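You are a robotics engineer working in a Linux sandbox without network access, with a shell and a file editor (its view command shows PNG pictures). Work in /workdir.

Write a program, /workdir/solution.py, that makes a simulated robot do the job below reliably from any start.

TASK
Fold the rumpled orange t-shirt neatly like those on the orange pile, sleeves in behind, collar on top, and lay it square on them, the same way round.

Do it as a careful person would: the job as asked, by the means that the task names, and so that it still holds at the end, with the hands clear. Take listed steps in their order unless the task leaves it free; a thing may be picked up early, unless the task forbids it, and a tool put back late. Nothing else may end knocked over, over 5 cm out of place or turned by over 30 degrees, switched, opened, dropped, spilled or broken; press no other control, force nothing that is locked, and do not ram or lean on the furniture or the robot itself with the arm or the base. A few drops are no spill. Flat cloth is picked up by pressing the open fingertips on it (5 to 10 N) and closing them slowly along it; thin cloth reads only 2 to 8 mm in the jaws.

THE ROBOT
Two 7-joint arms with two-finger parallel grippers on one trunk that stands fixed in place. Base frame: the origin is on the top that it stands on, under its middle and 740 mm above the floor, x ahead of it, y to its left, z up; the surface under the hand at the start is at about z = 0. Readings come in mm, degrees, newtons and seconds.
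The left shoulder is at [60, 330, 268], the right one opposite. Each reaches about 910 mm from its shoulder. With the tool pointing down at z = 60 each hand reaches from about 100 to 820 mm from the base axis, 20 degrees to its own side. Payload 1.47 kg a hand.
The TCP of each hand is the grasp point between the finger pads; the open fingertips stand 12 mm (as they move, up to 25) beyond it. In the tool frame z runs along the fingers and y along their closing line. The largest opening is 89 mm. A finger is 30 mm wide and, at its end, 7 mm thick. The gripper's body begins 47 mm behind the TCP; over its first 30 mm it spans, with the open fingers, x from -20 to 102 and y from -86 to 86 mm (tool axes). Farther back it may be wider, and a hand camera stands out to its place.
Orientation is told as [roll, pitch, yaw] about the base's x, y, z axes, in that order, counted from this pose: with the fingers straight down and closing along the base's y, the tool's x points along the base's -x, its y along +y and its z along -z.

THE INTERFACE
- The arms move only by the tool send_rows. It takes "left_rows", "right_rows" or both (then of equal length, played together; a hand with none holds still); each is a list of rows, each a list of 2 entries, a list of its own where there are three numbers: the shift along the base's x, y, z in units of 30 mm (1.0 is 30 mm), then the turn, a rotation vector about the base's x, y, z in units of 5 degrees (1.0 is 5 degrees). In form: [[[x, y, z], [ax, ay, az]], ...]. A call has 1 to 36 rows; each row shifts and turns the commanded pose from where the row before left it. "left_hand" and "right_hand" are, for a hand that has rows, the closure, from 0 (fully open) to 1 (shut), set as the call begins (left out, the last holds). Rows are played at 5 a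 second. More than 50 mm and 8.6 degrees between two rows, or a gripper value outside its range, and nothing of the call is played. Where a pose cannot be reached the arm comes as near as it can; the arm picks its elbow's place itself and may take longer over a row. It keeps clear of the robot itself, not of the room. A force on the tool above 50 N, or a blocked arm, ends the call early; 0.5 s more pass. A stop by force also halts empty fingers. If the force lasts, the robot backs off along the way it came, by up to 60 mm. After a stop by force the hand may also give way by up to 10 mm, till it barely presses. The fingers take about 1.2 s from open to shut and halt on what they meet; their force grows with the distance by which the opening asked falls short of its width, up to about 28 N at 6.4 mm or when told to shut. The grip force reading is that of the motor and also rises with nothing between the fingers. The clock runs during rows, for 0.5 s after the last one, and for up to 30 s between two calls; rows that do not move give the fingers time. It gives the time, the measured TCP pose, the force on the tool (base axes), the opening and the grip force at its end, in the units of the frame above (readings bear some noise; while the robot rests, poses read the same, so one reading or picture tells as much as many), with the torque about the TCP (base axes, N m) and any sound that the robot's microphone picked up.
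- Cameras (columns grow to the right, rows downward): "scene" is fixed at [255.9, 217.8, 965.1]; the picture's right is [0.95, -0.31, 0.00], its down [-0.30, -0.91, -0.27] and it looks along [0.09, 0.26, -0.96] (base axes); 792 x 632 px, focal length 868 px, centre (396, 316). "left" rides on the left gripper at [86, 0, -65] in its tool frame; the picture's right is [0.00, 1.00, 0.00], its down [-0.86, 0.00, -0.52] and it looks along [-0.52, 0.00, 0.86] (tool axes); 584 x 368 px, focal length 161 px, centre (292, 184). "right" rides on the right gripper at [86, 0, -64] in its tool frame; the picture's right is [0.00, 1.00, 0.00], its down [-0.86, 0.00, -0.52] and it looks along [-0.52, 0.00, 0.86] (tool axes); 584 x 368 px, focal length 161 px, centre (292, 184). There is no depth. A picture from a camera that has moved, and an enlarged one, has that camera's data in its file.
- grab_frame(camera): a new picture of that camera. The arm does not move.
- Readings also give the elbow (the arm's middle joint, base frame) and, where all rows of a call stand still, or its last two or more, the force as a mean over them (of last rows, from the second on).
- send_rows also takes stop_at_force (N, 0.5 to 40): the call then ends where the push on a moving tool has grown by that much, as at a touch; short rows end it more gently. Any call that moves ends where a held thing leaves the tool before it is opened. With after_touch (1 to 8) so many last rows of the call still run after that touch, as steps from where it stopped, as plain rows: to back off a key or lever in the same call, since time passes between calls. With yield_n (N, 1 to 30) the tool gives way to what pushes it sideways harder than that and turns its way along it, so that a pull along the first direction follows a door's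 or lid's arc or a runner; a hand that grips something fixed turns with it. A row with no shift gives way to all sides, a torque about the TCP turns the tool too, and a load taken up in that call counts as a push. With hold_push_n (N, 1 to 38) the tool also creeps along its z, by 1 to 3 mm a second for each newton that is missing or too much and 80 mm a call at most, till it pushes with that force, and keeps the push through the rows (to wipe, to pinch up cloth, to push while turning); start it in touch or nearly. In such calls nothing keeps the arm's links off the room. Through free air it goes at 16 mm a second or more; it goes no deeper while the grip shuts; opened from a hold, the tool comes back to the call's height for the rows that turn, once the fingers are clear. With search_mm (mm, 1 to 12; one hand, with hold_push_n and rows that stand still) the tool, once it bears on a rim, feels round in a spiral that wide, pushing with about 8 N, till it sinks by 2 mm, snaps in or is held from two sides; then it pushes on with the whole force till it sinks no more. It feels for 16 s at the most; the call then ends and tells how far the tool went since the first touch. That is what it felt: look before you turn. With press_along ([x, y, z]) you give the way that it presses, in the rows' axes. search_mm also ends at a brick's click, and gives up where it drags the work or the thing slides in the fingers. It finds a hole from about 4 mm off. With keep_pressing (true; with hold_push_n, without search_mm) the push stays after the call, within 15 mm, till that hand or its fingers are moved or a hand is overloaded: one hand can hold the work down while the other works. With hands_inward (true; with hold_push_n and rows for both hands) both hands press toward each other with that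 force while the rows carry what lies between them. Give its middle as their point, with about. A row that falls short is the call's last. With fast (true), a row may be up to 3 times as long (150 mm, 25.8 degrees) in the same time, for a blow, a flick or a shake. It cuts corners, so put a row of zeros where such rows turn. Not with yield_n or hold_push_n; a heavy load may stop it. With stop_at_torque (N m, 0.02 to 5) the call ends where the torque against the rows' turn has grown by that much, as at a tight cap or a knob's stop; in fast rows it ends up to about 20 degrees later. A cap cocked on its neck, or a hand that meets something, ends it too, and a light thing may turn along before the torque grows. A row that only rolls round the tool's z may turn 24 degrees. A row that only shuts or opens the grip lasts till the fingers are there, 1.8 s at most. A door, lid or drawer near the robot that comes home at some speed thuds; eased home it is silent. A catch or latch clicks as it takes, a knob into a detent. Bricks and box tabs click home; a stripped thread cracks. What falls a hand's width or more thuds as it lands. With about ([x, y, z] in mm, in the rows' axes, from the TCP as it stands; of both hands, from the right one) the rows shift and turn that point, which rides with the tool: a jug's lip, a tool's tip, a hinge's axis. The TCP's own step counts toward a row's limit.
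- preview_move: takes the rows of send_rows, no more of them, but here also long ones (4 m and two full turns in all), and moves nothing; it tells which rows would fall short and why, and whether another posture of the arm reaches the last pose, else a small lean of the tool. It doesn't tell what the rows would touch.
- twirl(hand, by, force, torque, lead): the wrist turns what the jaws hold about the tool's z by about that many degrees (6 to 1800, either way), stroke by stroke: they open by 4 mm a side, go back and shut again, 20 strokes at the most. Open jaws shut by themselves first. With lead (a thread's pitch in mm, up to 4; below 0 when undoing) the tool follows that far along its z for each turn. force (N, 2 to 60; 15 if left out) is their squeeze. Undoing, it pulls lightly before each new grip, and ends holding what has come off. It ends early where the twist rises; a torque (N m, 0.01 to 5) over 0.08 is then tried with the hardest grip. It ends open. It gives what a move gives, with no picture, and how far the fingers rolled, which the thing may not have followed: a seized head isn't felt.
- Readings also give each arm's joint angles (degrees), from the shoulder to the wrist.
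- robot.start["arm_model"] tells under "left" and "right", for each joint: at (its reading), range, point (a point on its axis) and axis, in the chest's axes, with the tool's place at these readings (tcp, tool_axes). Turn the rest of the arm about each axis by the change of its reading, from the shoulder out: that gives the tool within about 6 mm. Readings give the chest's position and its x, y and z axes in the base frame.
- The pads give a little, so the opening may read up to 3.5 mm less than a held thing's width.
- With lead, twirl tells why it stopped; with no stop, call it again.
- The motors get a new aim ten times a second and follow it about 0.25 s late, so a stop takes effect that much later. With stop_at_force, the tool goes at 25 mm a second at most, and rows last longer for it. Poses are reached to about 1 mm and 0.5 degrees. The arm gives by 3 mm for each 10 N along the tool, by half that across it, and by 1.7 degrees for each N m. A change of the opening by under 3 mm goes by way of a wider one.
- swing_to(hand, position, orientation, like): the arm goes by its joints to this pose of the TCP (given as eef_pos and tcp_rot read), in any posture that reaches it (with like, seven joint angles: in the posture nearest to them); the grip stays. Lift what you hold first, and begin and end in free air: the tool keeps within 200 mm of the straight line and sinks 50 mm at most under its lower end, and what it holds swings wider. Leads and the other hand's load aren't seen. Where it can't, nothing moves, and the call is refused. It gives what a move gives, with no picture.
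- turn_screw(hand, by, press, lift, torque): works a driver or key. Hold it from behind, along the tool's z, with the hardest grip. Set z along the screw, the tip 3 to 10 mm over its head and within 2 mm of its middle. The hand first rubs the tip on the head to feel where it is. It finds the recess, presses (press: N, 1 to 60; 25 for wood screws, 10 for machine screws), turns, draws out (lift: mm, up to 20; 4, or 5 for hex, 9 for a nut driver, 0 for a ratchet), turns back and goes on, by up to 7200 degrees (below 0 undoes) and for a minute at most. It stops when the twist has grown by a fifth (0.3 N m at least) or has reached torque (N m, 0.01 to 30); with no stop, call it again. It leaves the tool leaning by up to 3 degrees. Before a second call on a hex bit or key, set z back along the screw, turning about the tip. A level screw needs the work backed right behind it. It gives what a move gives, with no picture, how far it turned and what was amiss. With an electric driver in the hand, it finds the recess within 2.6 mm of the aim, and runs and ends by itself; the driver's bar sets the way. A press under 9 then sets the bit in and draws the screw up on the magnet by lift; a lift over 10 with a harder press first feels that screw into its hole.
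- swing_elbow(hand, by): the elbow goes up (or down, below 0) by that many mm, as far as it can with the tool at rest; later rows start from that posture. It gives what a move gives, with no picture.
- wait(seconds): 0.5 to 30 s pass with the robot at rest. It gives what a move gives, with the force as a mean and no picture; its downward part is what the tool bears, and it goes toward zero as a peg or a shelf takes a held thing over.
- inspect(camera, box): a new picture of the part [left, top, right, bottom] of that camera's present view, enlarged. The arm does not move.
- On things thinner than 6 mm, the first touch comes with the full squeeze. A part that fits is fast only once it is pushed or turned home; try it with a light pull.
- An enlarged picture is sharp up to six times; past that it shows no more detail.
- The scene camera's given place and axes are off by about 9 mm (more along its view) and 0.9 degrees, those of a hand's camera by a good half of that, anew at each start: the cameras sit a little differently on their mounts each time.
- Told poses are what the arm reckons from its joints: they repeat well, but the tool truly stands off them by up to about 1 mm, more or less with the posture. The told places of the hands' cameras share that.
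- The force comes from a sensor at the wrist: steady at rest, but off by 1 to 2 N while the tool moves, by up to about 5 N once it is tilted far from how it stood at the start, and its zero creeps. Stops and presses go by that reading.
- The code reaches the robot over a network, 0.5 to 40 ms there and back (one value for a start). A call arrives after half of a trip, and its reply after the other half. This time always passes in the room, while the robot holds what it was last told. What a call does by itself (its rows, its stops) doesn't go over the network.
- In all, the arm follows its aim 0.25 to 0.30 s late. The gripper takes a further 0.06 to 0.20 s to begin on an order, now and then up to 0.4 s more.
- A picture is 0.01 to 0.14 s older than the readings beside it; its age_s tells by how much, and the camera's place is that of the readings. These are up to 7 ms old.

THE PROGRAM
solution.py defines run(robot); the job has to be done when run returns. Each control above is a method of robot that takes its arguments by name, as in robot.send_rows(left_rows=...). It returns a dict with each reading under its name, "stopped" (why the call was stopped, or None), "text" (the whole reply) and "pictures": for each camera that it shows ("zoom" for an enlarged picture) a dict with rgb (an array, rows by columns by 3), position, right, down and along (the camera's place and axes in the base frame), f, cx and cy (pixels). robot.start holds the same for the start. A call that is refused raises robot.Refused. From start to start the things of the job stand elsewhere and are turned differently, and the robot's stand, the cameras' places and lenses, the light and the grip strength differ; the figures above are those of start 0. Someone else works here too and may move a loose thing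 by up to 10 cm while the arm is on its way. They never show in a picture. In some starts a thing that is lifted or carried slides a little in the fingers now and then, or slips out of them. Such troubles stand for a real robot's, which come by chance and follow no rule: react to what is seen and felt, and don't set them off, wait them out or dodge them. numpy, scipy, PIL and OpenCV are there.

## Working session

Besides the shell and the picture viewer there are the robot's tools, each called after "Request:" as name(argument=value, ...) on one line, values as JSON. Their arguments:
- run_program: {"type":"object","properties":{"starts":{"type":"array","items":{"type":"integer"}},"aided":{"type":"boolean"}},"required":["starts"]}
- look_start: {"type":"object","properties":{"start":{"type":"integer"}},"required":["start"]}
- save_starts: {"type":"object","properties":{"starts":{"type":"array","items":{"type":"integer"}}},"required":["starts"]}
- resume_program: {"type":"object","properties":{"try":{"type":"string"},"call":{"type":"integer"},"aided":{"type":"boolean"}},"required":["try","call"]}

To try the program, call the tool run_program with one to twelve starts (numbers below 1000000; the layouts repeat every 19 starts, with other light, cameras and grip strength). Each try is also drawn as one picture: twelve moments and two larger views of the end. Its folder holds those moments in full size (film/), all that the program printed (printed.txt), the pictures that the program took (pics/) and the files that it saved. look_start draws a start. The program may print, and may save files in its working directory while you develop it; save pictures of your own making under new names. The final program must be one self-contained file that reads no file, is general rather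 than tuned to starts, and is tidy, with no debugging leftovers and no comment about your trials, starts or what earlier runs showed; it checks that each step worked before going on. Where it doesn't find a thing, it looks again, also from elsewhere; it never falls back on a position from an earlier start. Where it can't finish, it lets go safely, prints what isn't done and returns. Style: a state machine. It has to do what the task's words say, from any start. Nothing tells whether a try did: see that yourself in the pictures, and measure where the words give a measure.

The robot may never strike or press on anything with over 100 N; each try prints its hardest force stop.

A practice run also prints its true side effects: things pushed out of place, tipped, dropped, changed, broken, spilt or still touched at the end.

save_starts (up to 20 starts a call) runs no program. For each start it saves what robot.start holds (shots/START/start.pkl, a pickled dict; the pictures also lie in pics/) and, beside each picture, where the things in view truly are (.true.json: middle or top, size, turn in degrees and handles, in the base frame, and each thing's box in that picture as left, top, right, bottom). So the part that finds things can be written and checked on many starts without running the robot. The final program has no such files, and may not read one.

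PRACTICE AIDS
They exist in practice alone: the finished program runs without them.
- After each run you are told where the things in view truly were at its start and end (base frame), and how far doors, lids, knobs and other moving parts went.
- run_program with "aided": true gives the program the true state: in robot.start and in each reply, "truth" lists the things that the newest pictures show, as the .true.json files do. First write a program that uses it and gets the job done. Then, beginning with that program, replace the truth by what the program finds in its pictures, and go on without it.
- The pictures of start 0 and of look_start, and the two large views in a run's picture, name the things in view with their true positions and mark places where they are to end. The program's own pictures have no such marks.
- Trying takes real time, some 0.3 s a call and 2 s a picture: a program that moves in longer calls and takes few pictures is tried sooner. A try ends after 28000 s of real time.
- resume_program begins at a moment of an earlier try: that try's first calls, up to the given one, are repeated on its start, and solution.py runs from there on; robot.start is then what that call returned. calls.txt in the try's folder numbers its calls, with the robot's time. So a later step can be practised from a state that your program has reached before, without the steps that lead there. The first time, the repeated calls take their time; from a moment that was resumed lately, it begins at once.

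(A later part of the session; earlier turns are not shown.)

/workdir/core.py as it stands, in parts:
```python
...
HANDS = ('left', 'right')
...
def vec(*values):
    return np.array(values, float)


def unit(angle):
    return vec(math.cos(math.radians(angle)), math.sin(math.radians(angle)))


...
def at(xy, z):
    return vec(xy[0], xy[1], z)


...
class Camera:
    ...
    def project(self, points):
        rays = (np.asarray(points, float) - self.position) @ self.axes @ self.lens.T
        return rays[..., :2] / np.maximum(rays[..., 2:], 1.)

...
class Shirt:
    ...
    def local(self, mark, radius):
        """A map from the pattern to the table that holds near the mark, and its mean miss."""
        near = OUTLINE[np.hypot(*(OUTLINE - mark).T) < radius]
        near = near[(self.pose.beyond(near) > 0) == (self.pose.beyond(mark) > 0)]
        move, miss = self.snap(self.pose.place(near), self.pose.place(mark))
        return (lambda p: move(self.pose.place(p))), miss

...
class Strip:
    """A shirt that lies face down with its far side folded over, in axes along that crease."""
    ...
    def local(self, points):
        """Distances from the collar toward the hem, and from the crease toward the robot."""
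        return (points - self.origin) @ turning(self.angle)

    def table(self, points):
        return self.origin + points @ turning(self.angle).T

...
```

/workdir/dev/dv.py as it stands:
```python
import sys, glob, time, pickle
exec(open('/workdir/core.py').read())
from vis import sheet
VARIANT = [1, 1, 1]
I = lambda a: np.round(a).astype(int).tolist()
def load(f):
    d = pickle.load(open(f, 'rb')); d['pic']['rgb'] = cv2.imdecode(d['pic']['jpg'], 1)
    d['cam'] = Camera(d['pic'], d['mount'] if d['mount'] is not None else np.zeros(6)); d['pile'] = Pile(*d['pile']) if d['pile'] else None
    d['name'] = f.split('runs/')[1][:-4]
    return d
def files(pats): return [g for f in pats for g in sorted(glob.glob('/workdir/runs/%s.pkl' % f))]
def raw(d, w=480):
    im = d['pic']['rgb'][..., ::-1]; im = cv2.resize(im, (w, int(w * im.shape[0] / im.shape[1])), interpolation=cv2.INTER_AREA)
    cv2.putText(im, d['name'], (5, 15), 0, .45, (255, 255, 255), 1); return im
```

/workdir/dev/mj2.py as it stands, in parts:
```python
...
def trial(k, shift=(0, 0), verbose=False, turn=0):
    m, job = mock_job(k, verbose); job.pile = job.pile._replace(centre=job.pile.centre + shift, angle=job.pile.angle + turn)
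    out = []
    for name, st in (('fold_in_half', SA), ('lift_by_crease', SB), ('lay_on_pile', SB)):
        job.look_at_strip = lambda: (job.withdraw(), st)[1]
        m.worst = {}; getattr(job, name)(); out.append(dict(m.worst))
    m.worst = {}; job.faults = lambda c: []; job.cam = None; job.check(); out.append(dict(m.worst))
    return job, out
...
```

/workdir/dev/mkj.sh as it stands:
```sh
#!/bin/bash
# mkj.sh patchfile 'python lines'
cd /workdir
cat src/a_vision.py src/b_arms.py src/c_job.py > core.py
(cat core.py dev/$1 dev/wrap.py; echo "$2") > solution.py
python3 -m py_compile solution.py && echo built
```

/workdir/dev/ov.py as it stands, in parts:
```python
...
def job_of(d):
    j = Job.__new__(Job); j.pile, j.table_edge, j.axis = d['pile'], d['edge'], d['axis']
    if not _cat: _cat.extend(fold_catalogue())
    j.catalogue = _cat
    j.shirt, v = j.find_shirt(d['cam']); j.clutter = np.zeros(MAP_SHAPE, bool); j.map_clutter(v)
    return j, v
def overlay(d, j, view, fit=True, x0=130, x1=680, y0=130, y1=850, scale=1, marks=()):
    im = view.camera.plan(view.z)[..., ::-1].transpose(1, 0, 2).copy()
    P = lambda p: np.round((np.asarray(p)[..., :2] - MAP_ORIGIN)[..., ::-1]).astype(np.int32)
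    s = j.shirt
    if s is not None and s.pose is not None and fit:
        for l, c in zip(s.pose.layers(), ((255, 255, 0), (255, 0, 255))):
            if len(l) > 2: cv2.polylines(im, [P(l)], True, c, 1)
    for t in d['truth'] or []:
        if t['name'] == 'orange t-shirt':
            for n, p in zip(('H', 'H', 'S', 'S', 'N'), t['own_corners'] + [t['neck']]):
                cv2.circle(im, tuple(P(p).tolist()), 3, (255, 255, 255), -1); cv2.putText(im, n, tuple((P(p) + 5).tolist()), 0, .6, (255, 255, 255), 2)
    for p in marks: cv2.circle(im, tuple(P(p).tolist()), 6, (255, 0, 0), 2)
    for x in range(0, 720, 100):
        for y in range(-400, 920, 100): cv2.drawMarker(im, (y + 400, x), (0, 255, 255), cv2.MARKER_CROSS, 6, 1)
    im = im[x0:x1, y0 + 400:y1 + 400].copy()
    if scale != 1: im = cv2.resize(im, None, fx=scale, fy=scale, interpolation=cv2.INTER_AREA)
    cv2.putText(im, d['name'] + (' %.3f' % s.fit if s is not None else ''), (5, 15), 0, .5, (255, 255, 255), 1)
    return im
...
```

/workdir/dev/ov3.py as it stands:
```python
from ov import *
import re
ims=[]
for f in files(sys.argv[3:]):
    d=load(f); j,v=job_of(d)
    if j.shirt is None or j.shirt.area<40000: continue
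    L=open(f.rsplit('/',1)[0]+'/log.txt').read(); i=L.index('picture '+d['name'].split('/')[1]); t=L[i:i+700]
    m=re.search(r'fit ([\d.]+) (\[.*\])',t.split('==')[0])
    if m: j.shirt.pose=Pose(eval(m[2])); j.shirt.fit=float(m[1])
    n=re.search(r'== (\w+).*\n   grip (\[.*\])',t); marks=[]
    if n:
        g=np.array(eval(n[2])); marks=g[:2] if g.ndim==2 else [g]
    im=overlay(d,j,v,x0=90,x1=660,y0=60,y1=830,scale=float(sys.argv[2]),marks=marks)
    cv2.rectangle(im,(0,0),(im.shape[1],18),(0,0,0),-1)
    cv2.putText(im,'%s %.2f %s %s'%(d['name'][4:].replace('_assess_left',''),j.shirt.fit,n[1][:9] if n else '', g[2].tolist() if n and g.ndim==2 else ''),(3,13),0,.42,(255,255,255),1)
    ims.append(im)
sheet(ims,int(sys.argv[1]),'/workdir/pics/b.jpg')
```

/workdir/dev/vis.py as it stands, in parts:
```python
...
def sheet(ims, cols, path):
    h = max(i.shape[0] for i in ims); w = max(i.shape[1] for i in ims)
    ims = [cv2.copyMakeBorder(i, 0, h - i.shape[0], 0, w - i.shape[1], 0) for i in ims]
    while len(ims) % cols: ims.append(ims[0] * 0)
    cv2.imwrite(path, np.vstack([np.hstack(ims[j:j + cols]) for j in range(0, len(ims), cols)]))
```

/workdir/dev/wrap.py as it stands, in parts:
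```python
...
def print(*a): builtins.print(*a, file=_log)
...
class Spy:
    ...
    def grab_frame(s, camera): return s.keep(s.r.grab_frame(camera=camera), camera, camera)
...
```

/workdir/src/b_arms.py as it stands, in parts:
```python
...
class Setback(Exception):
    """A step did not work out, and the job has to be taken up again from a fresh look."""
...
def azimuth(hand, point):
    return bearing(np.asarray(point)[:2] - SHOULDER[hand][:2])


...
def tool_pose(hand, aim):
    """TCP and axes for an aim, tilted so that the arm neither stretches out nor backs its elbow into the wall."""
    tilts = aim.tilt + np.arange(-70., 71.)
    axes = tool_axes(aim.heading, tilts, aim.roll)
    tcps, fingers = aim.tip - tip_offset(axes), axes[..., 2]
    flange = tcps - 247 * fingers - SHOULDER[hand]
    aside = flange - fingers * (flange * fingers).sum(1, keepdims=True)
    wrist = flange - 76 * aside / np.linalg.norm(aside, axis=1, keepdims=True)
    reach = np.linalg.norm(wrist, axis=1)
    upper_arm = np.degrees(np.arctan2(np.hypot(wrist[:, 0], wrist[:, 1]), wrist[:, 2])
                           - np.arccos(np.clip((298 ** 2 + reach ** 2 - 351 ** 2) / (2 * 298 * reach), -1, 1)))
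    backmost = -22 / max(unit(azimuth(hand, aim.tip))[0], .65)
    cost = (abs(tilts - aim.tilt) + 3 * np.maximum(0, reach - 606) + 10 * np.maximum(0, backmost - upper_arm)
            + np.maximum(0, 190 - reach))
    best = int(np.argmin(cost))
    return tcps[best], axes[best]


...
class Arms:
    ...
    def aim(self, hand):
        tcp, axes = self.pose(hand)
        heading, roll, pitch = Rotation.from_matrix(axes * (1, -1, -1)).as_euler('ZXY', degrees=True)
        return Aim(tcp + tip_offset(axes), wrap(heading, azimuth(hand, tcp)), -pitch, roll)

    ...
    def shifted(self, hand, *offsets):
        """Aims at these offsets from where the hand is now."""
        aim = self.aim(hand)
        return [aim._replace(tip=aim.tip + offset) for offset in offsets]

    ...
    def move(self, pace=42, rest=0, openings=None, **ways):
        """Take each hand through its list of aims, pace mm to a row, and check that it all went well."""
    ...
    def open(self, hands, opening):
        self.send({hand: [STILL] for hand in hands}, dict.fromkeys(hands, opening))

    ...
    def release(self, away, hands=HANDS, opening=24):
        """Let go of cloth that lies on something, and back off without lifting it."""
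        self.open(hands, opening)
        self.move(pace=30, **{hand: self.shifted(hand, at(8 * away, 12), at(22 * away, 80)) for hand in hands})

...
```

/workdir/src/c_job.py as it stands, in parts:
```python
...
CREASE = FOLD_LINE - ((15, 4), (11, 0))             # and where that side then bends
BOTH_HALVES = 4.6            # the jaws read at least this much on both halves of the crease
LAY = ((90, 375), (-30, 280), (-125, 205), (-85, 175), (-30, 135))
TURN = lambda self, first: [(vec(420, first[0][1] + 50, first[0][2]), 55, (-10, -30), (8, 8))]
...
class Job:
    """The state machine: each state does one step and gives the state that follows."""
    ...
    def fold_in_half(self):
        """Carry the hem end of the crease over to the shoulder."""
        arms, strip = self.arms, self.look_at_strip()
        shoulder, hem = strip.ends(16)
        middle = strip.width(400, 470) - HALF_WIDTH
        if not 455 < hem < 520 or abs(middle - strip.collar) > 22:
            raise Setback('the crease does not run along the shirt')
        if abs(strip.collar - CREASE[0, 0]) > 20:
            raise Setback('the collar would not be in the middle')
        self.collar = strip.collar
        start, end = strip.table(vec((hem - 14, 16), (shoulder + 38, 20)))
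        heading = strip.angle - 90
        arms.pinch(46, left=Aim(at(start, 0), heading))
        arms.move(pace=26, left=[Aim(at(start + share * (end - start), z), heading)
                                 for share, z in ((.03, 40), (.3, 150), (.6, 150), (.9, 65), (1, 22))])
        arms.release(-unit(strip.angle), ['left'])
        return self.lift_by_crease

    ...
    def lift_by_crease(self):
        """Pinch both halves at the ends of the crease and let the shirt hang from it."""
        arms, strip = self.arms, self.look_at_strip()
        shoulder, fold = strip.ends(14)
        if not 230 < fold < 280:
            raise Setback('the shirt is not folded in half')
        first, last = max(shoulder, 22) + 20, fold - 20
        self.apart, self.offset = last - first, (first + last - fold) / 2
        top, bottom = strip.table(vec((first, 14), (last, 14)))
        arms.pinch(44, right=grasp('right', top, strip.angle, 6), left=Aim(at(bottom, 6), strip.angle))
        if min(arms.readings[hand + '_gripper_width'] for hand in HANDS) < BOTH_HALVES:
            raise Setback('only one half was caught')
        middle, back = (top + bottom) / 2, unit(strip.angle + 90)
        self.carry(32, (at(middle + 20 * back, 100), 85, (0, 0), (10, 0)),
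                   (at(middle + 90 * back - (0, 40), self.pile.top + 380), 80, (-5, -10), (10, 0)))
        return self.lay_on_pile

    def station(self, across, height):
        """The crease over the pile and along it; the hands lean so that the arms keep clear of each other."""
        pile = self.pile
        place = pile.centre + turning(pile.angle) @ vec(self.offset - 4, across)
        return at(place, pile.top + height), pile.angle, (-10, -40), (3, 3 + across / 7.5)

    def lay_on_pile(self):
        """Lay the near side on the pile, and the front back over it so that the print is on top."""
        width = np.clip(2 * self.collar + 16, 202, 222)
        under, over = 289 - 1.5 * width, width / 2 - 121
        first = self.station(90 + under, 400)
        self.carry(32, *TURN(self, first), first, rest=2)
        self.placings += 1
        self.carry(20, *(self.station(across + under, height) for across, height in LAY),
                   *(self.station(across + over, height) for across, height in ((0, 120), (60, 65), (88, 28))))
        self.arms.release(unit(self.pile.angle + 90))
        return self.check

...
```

View /workdir/pics/b.jpg

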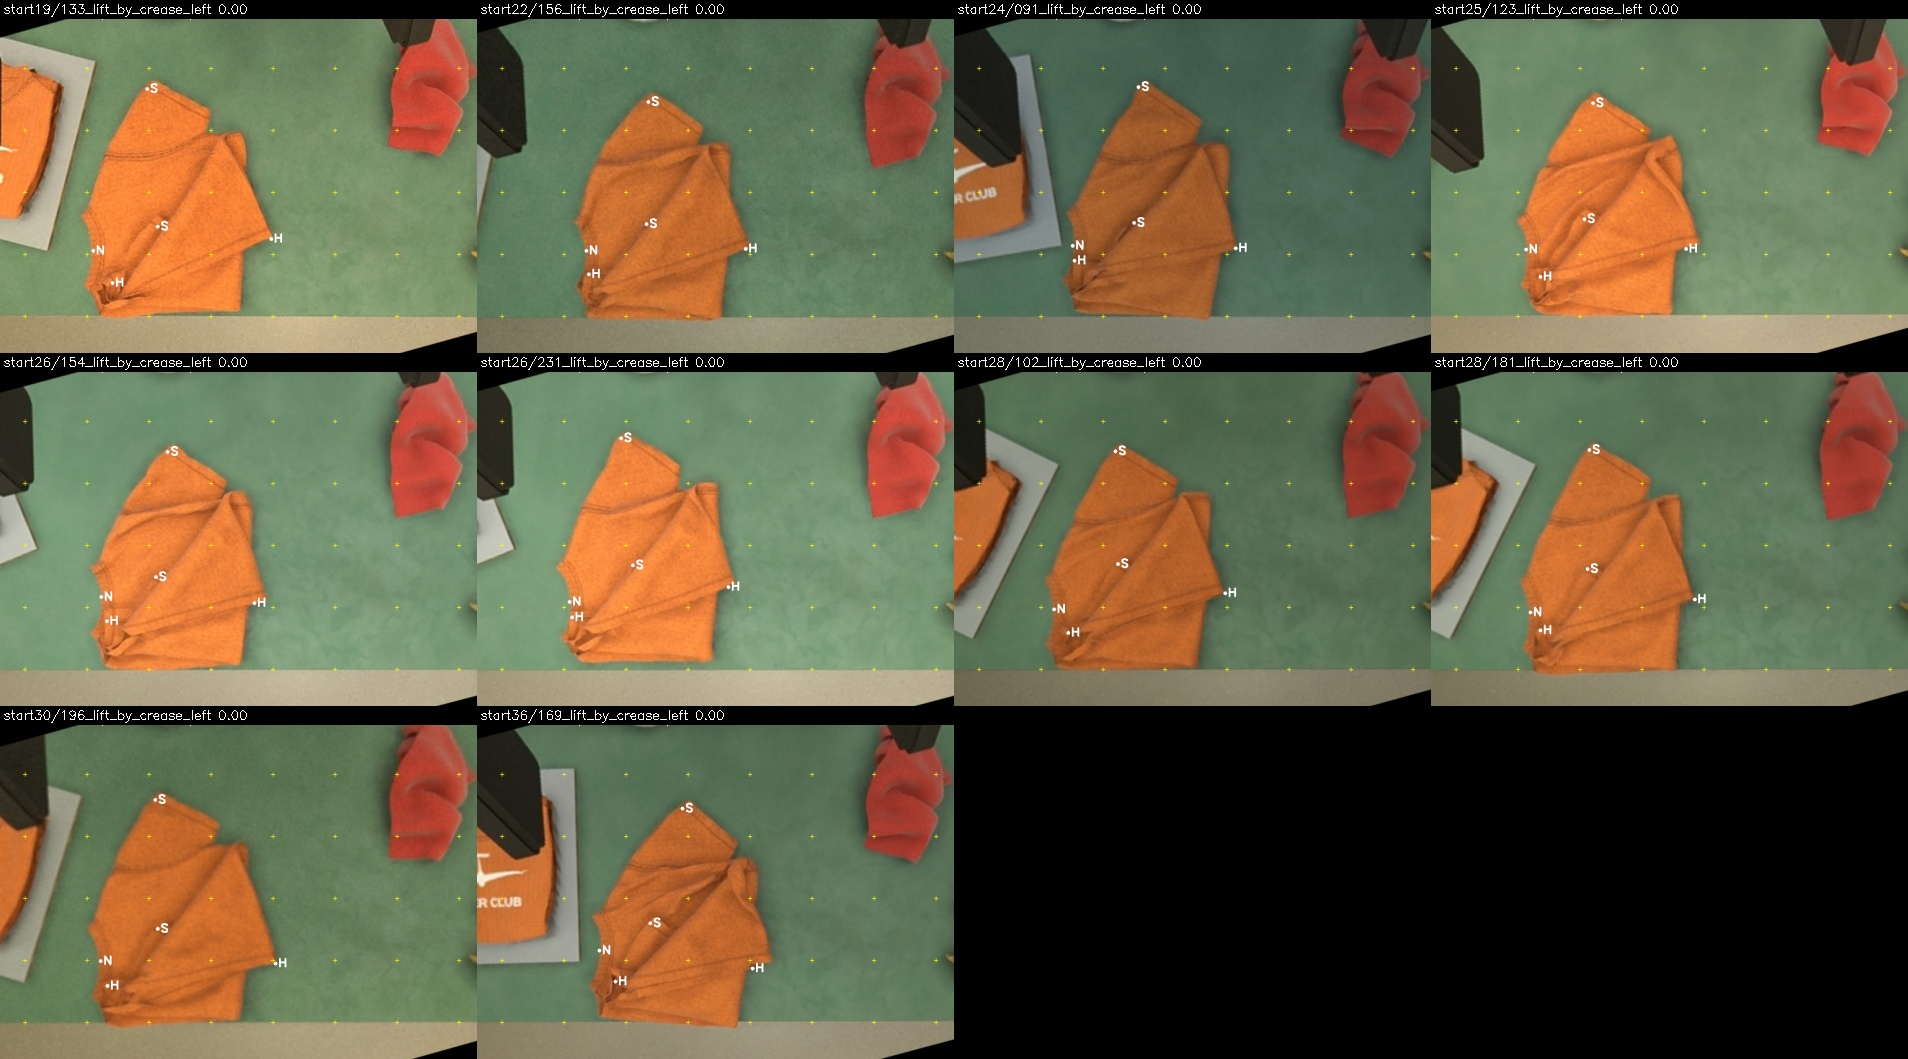

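```bash
cd /workdir/dev; cat > tip.py <<'EOF'
from ov import *
ims=[]
S0,S1,T0,T1,res=[float(x) for x in sys.argv[2].split(',')]
for f in files(sys.argv[3:]):
    d=load(f); j,v=job_of(d)
    try: st=Strip(j.shirt,d['axis'])
    except Setback as e: print(f,e); continue
    S,T=np.meshgrid(np.arange(S0,S1,res),np.arange(T1,T0,-res))
    P=st.table(np.dstack([S,T])); uv=d['cam'].project(np.dstack([P,np.full(S.shape,8)])).astype('f4')
    im=cv2.remap(d['pic']['rgb'],uv[...,0],uv[...,1],cv2.INTER_CUBIC)[...,::-1].copy()
    g=im[...,2].astype('f4'); m=np.median(g); im=np.clip((im.astype('f4')-im.reshape(-1,3).mean(0))*1.0+im.reshape(-1,3).mean(0)+((g-cv2.GaussianBlur(g,(0,0),12))*1.5)[...,None],0,255).astype('u1')
    Q=lambda s,t:(int((s-S0)/res),int((T1-t)/res))
    for s in range(0,500,50):
        for t in range(0,400,50): cv2.drawMarker(im,Q(s,t),(255,255,0),cv2.MARKER_CROSS,7,1)
    for t in d['truth'] or []:
        if t['name']=='orange t-shirt':
            for n,p in zip('HHSSN',t['own_corners']+[t['neck']]):
                cv2.circle(im,Q(*st.local(vec(*p[:2]))),3,(255,255,255),-1); cv2.putText(im,n+'%d'%p[2],Q(*st.local(vec(*p[:2]))),0,.5,(255,255,255),1)
    cv2.putText(im,d['name'][:16],(5,15),0,.5,(255,255,255),1); ims.append(im)
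sheet(ims,int(sys.argv[1]),'/workdir/pics/b.jpg')
EOF
python3 fin.py 1 .6 '031*/*check_right'; cp ../pics/b.jpg ../pics/c.jpg; python3 tip.py 3 -20,290,-20,130,.5 '030*/119*' '031*/*lift_by_crease_left'
```

```text
031_start26/244_check_right pile est [2, -5] -1.2 48  H[-87, -18, 57] H[-109, 37, 52] S[-24, -71, 82] S[-13, 53, 51] N[-120, -7, 50] box [[119, -96], [108, 75], [-97, 89], [-125, -99]] top 90
```

View /workdir/pics/b.jpg

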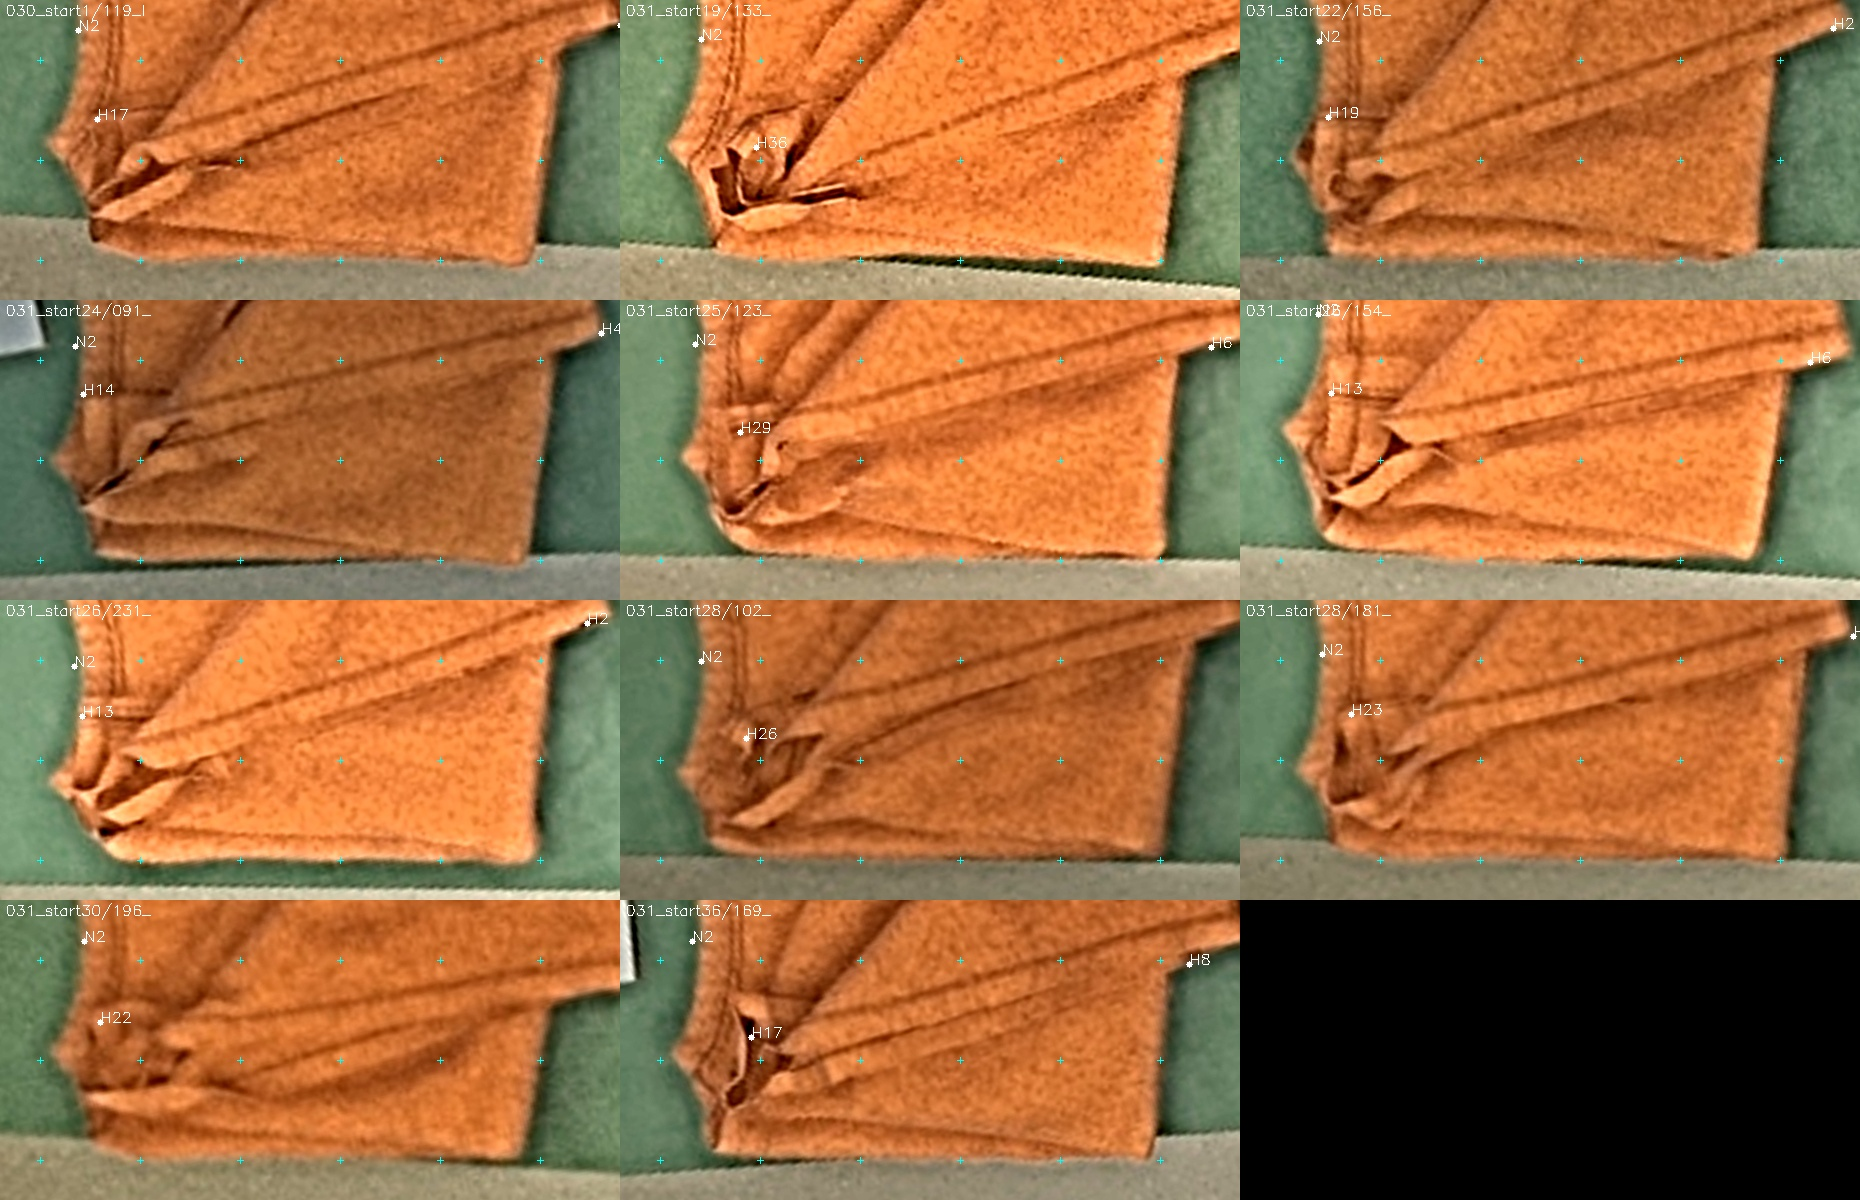

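View /workdir/pics/c.jpg

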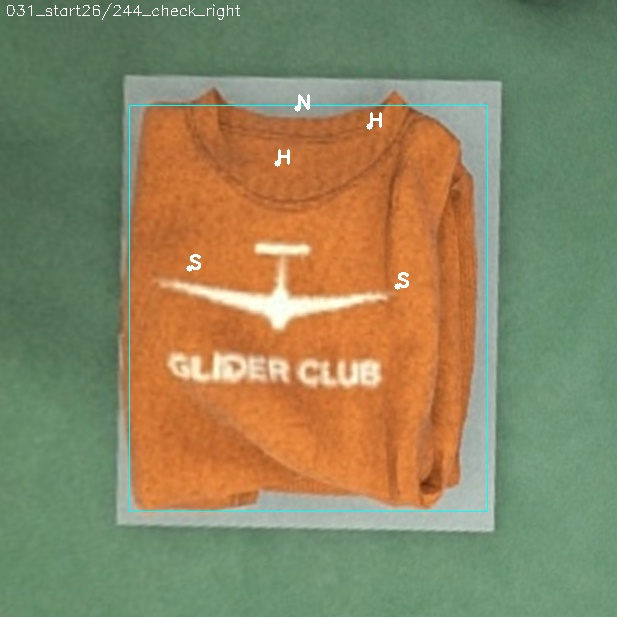

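```bash
cd /workdir/dev; python3 ov3.py 5 .5 '031_start23/*assess_left' '031_start30/*assess_left'; cp ../pics/b.jpg ../pics/c.jpg;  python3 ov3.py 5 .5 '031_start31/*assess_left' '031_start25/1[2-9]*assess_left' '031_start24/1*assess_left' '031_start36/0*assess_left'; cd ..; for r in runs/031*; do echo $r $(grep -o "R \[[^|]*ex-[0-9]*" $r/log.txt | sed 's/.*ex//' | sort -n | head -1) $(grep -o "L \[[^|]*ex-[0-9]*" $r/log.txt | sed 's/.*ex//' | sort -n | head -1) $(grep -c swing $r/log.txt); done
```

```text
runs/031_start19 -38 -57 11
runs/031_start22 -43 -97 14
runs/031_start23 -56 -63 10
runs/031_start24 -39 -69 8
runs/031_start25 -48 -53 11
runs/031_start26 -43 -42 15
runs/031_start28 -39 -49 3
runs/031_start30 -42 -41 3
runs/031_start31 -45 -47 5
runs/031_start34 -52 -113 54
runs/031_start36 -45 -66 5
```

View /workdir/pics/c.jpg

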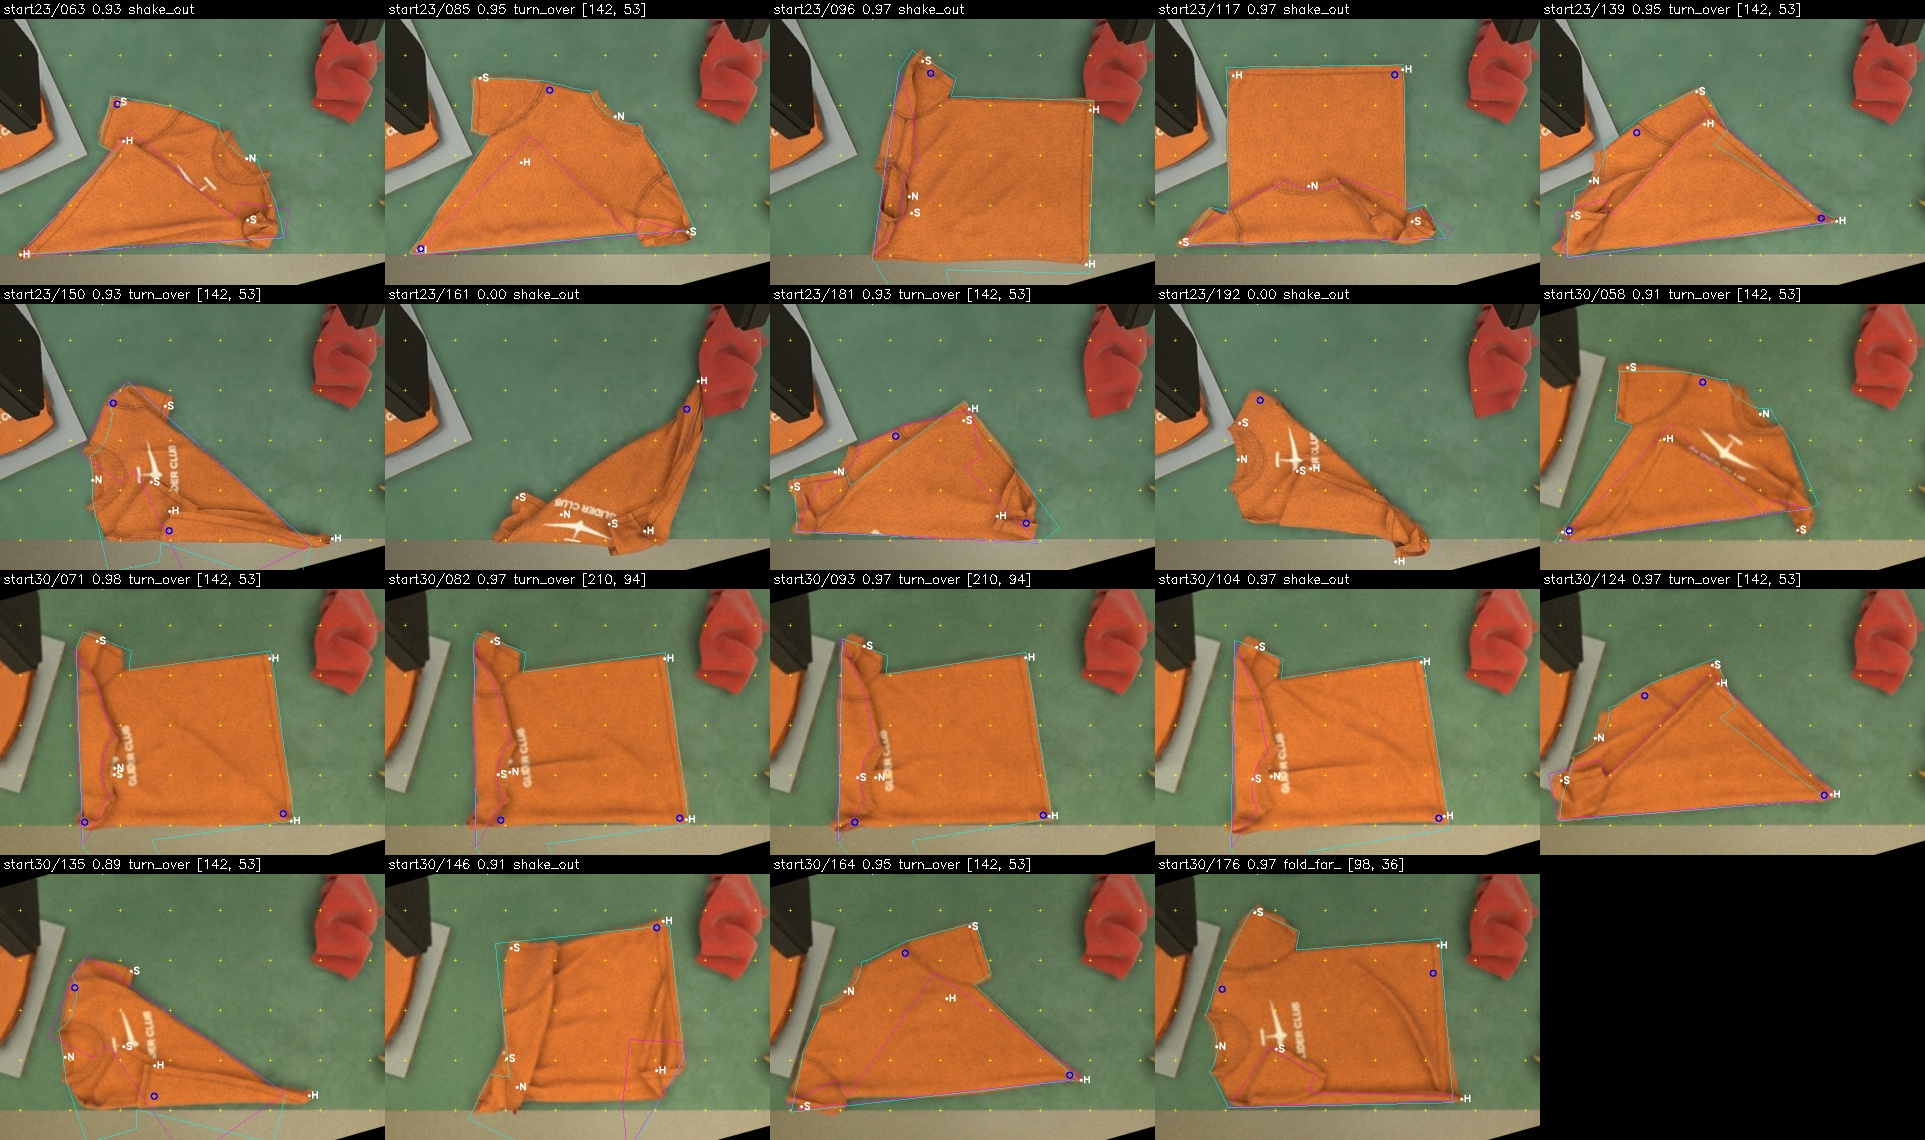

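View /workdir/pics/b.jpg

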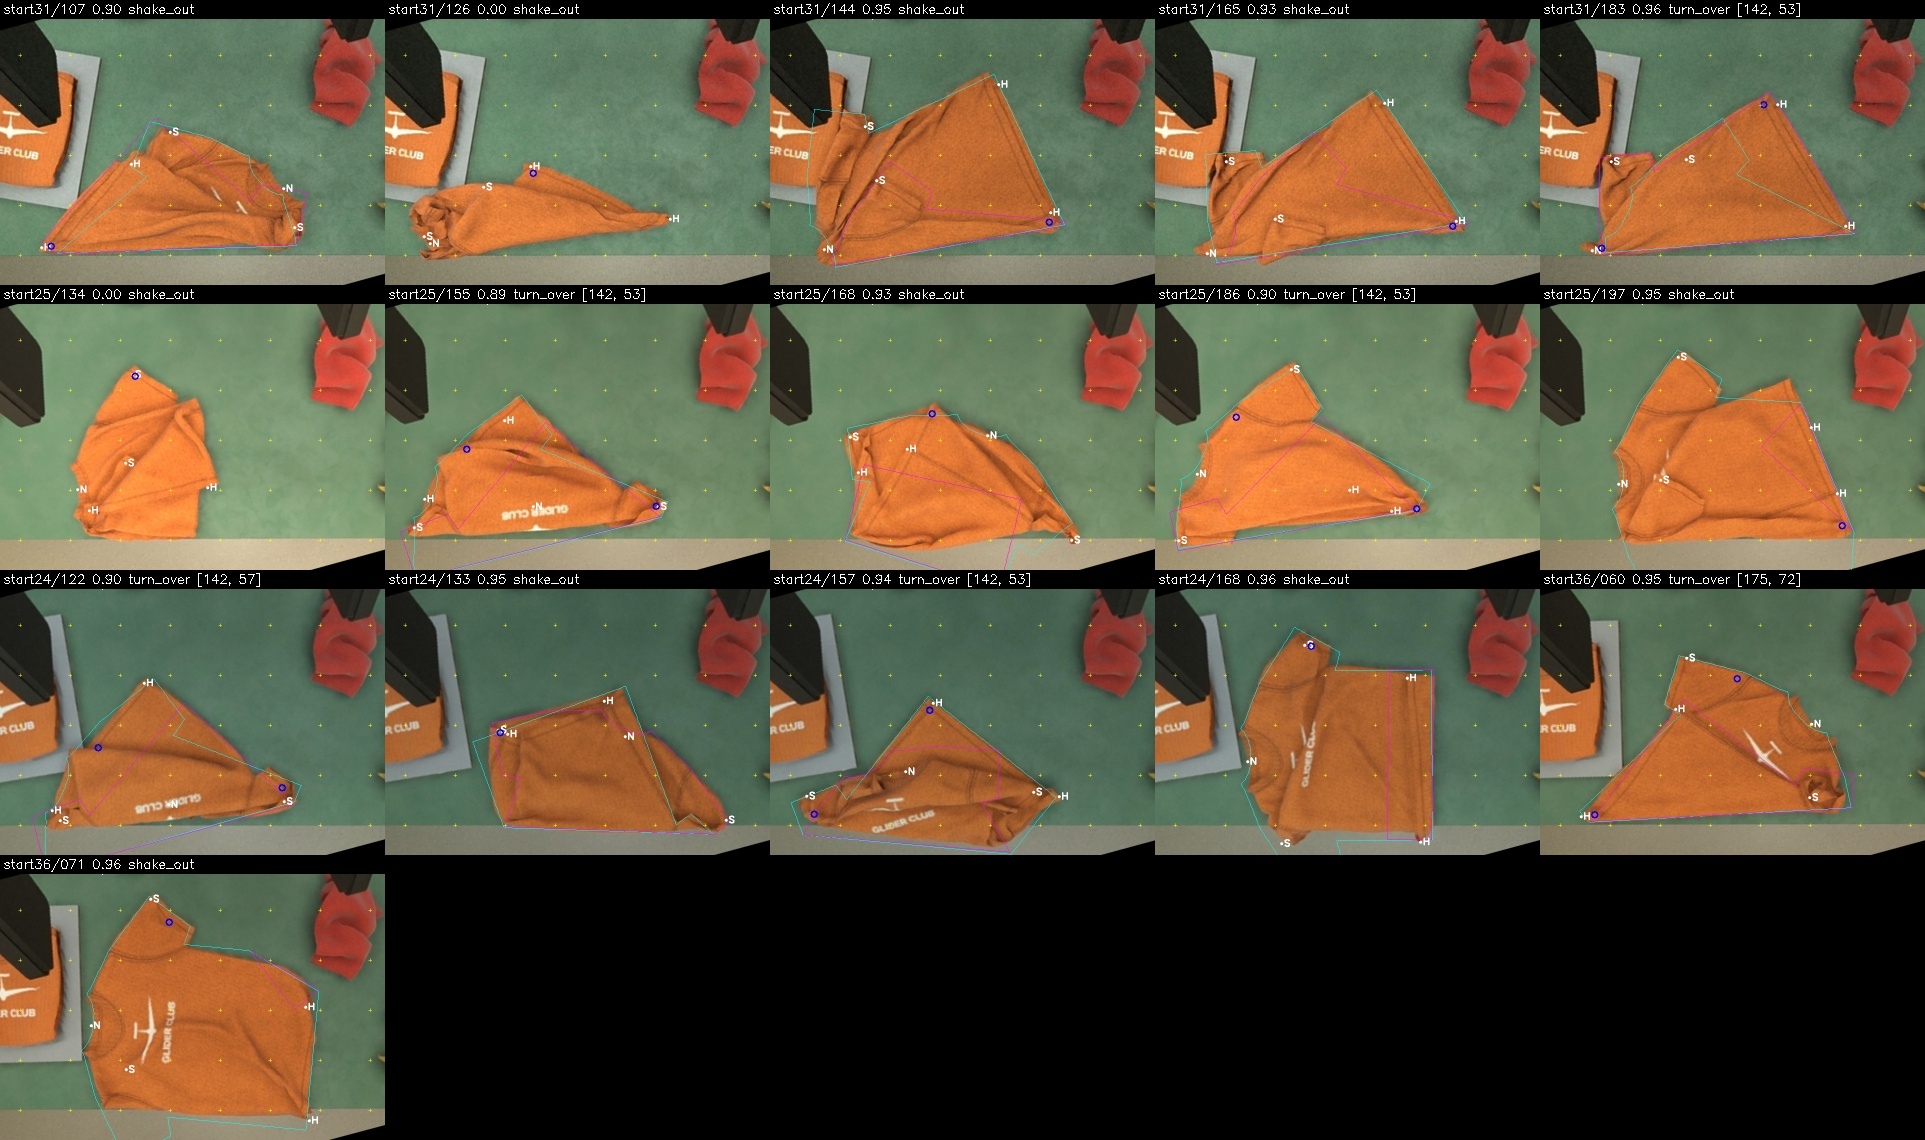

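```bash
cd /workdir; python3 - <<'EOF'
p='src/b_arms.py'; s=open(p).read()
def rep(a,b):
    global s
    assert s.count(a)==1,a
    s=s.replace(a,b)
rep("    backmost = -22 / max(unit(azimuth(hand, aim.tip))[0], .65)\n","    backmost = np.interp(azimuth(hand, aim.tip), (30, 55), (-22, -33)) if hand == 'right' else -22\n")
open(p,'w').write(s)
p='src/c_job.py'; s=open(p).read()
rep('''        if min(arms.readings[hand + '_gripper_width'] for hand in HANDS) < BOTH_HALVES:
            raise Setback('only one half was caught')
''','')
rep("BOTH_HALVES = 4.6            # the jaws read at least this much on both halves of the crease\n","")
rep("(shoulder + 38, 20)","(shoulder + 38, 5)")
rep("pile.angle, (-10, -40), (3, 3 + across / 7.5)","pile.angle, (-10, across / 16 - 32), (3, 3 + across / 7.5)")
rep("for across, height in ((0, 120), (60, 65), (88, 28))))","for across, height in OVER))")
rep("LAY = (","OVER = ((0, 120), (60, 65), (88, 28))\nLAY = (")
rep('''        self.arms.release(unit(self.pile.angle + 90))
''','''        self.arms.open(HANDS, 24)
        away = unit(self.pile.angle + 90)
        self.arms.move(pace=20, **{hand: self.arms.shifted(hand, at(34 * away, 3), at(40 * away, 80)) for hand in HANDS})
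''')
open(p,'w').write(s)
EOF
cat > dev/snap.py <<'EOF'

_carry = Job.carry
def carry(self, pace, *stations, rest=0):
    if not SNAP or pace > 25:
        _carry(self, pace, *stations, rest=rest)
        if SNAP: self.arms.robot.grab_frame(camera='scene'); self.arms.robot.grab_frame(camera='right')
        return
    for k, st in enumerate(stations):
        _carry(self, pace, st)
        if k in SNAP: self.arms.robot.grab_frame(camera='right')
    self.arms.robot.grab_frame(camera='left')
Job.carry = carry
SNAP = ()
EOF
dev/mkj.sh snap.py "RESUME = ('031_start%d' % START,'fold_in_half',{}); CALL0 = {24: 79, 28: 90}[START]; SIDE_VIEW = 1; VERBOSE = True; SNAP = (2, 4, 6, 7); STOP_AT = lambda name, job: name in ('take_from_pile','recover')"; cd dev; python3 mj2.py 2>&1 | cut -c1-170 | awk '{print $1, $2,$3,$4, $(NF-12), $(NF-11), $(NF-10), $(NF-9), $(NF-8), $(NF-7), $(NF-6)}' | head -0; python3 - <<'EOF'
from mj2 import *
print([(k, trial(k)[1][2]['gap']) for k in range(19)])
EOF
python3 - <<'EOF'
import pickle
for k in (24,28): print(pickle.load(open('/workdir/runs/031_start%d/job.pk'%k,'rb'))[0]['axis'])
EOF
```

```text
built
[(0, 37), (1, 53), (2, 53), (3, 39), (4, 53), (5, 52), (6, 26), (7, 52), (8, 39), (9, 28), (10, 53), (11, 35), (12, 41), (13, 53), (14, 53), (15, 31), (16, 53), (17, 48), (18, 53)]
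88
92.62992797782944
awk: cmd. line:1: (FILENAME=- FNR=1) fatal: attempt to access field -5
```

Request:
resume_program(try="031_start24", call=79, aided=true)

```text
start 24: the program ran to its end; ended at 248 s after 45 calls; force stops 0; side effects: none; picture: runs/032_start24/film.png
truly, at the start (base frame, mm): orange t-shirt middle [392.0, 481.0, 35.0], its own corners (two of the hem, then the upper outer ends) [[397.0, 562.0, 2.0], [415.0, 486.0, 1.0], [294.0, 464.0, 1.0], [465.0, 542.0, 3.0]], the middle of its top edge [339.0, 390.0, 2.0], 17% lying open; folded orange t-shirt middle [358.0, 83.0, 40.0], turned 101.0 degrees; folded orange t-shirt middle [347.0, 71.0, 19.0], turned 98.0 degrees; shirt board middle [353.0, 80.0, 5.0], turned 99.0 degrees
truly, at the end (base frame, mm): orange t-shirt middle [364.0, 79.0, 64.0], its own corners (two of the hem, then the upper outer ends) [[258.0, 20.0, 56.0], [238.0, 121.0, 52.0], [331.0, 20.0, 76.0], [350.0, 131.0, 51.0]], the middle of its top edge [245.0, 37.0, 52.0], 28% lying open; folded orange t-shirt middle [358.0, 83.0, 40.0], turned 101.0 degrees; folded orange t-shirt middle [347.0, 71.0, 19.0], turned 98.0 degrees; shirt board middle [353.0, 80.0, 5.0], turned 99.0 degrees
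```

Request:
resume_program(try="031_start28", call=90, aided=true)

```text
start 28: the program ran to its end; ended at 281 s after 50 calls; force stops 0; side effects: none; picture: runs/033_start28/film.png
truly, at the start (base frame, mm): orange t-shirt middle [392.0, 481.0, 35.0], its own corners (two of the hem, then the upper outer ends) [[397.0, 562.0, 2.0], [415.0, 486.0, 1.0], [294.0, 464.0, 1.0], [465.0, 542.0, 3.0]], the middle of its top edge [339.0, 390.0, 2.0], 17% lying open; folded orange t-shirt middle [360.0, 47.0, 40.0], turned 65.0 degrees; folded orange t-shirt middle [350.0, 42.0, 19.0], turned 62.0 degrees; shirt board middle [354.0, 47.0, 5.0], turned 64.0 degrees
truly, at the end (base frame, mm): orange t-shirt middle [364.0, 37.0, 64.0], its own corners (two of the hem, then the upper outer ends) [[245.0, 41.0, 57.0], [309.0, 164.0, 52.0], [300.0, -8.0, 75.0], [382.0, 75.0, 51.0]], the middle of its top edge [250.0, 85.0, 54.0], 28% lying open; folded orange t-shirt middle [360.0, 47.0, 40.0], turned 65.0 degrees; folded orange t-shirt middle [350.0, 42.0, 19.0], turned 62.0 degrees; shirt board middle [354.0, 47.0, 5.0], turned 64.0 degrees
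```

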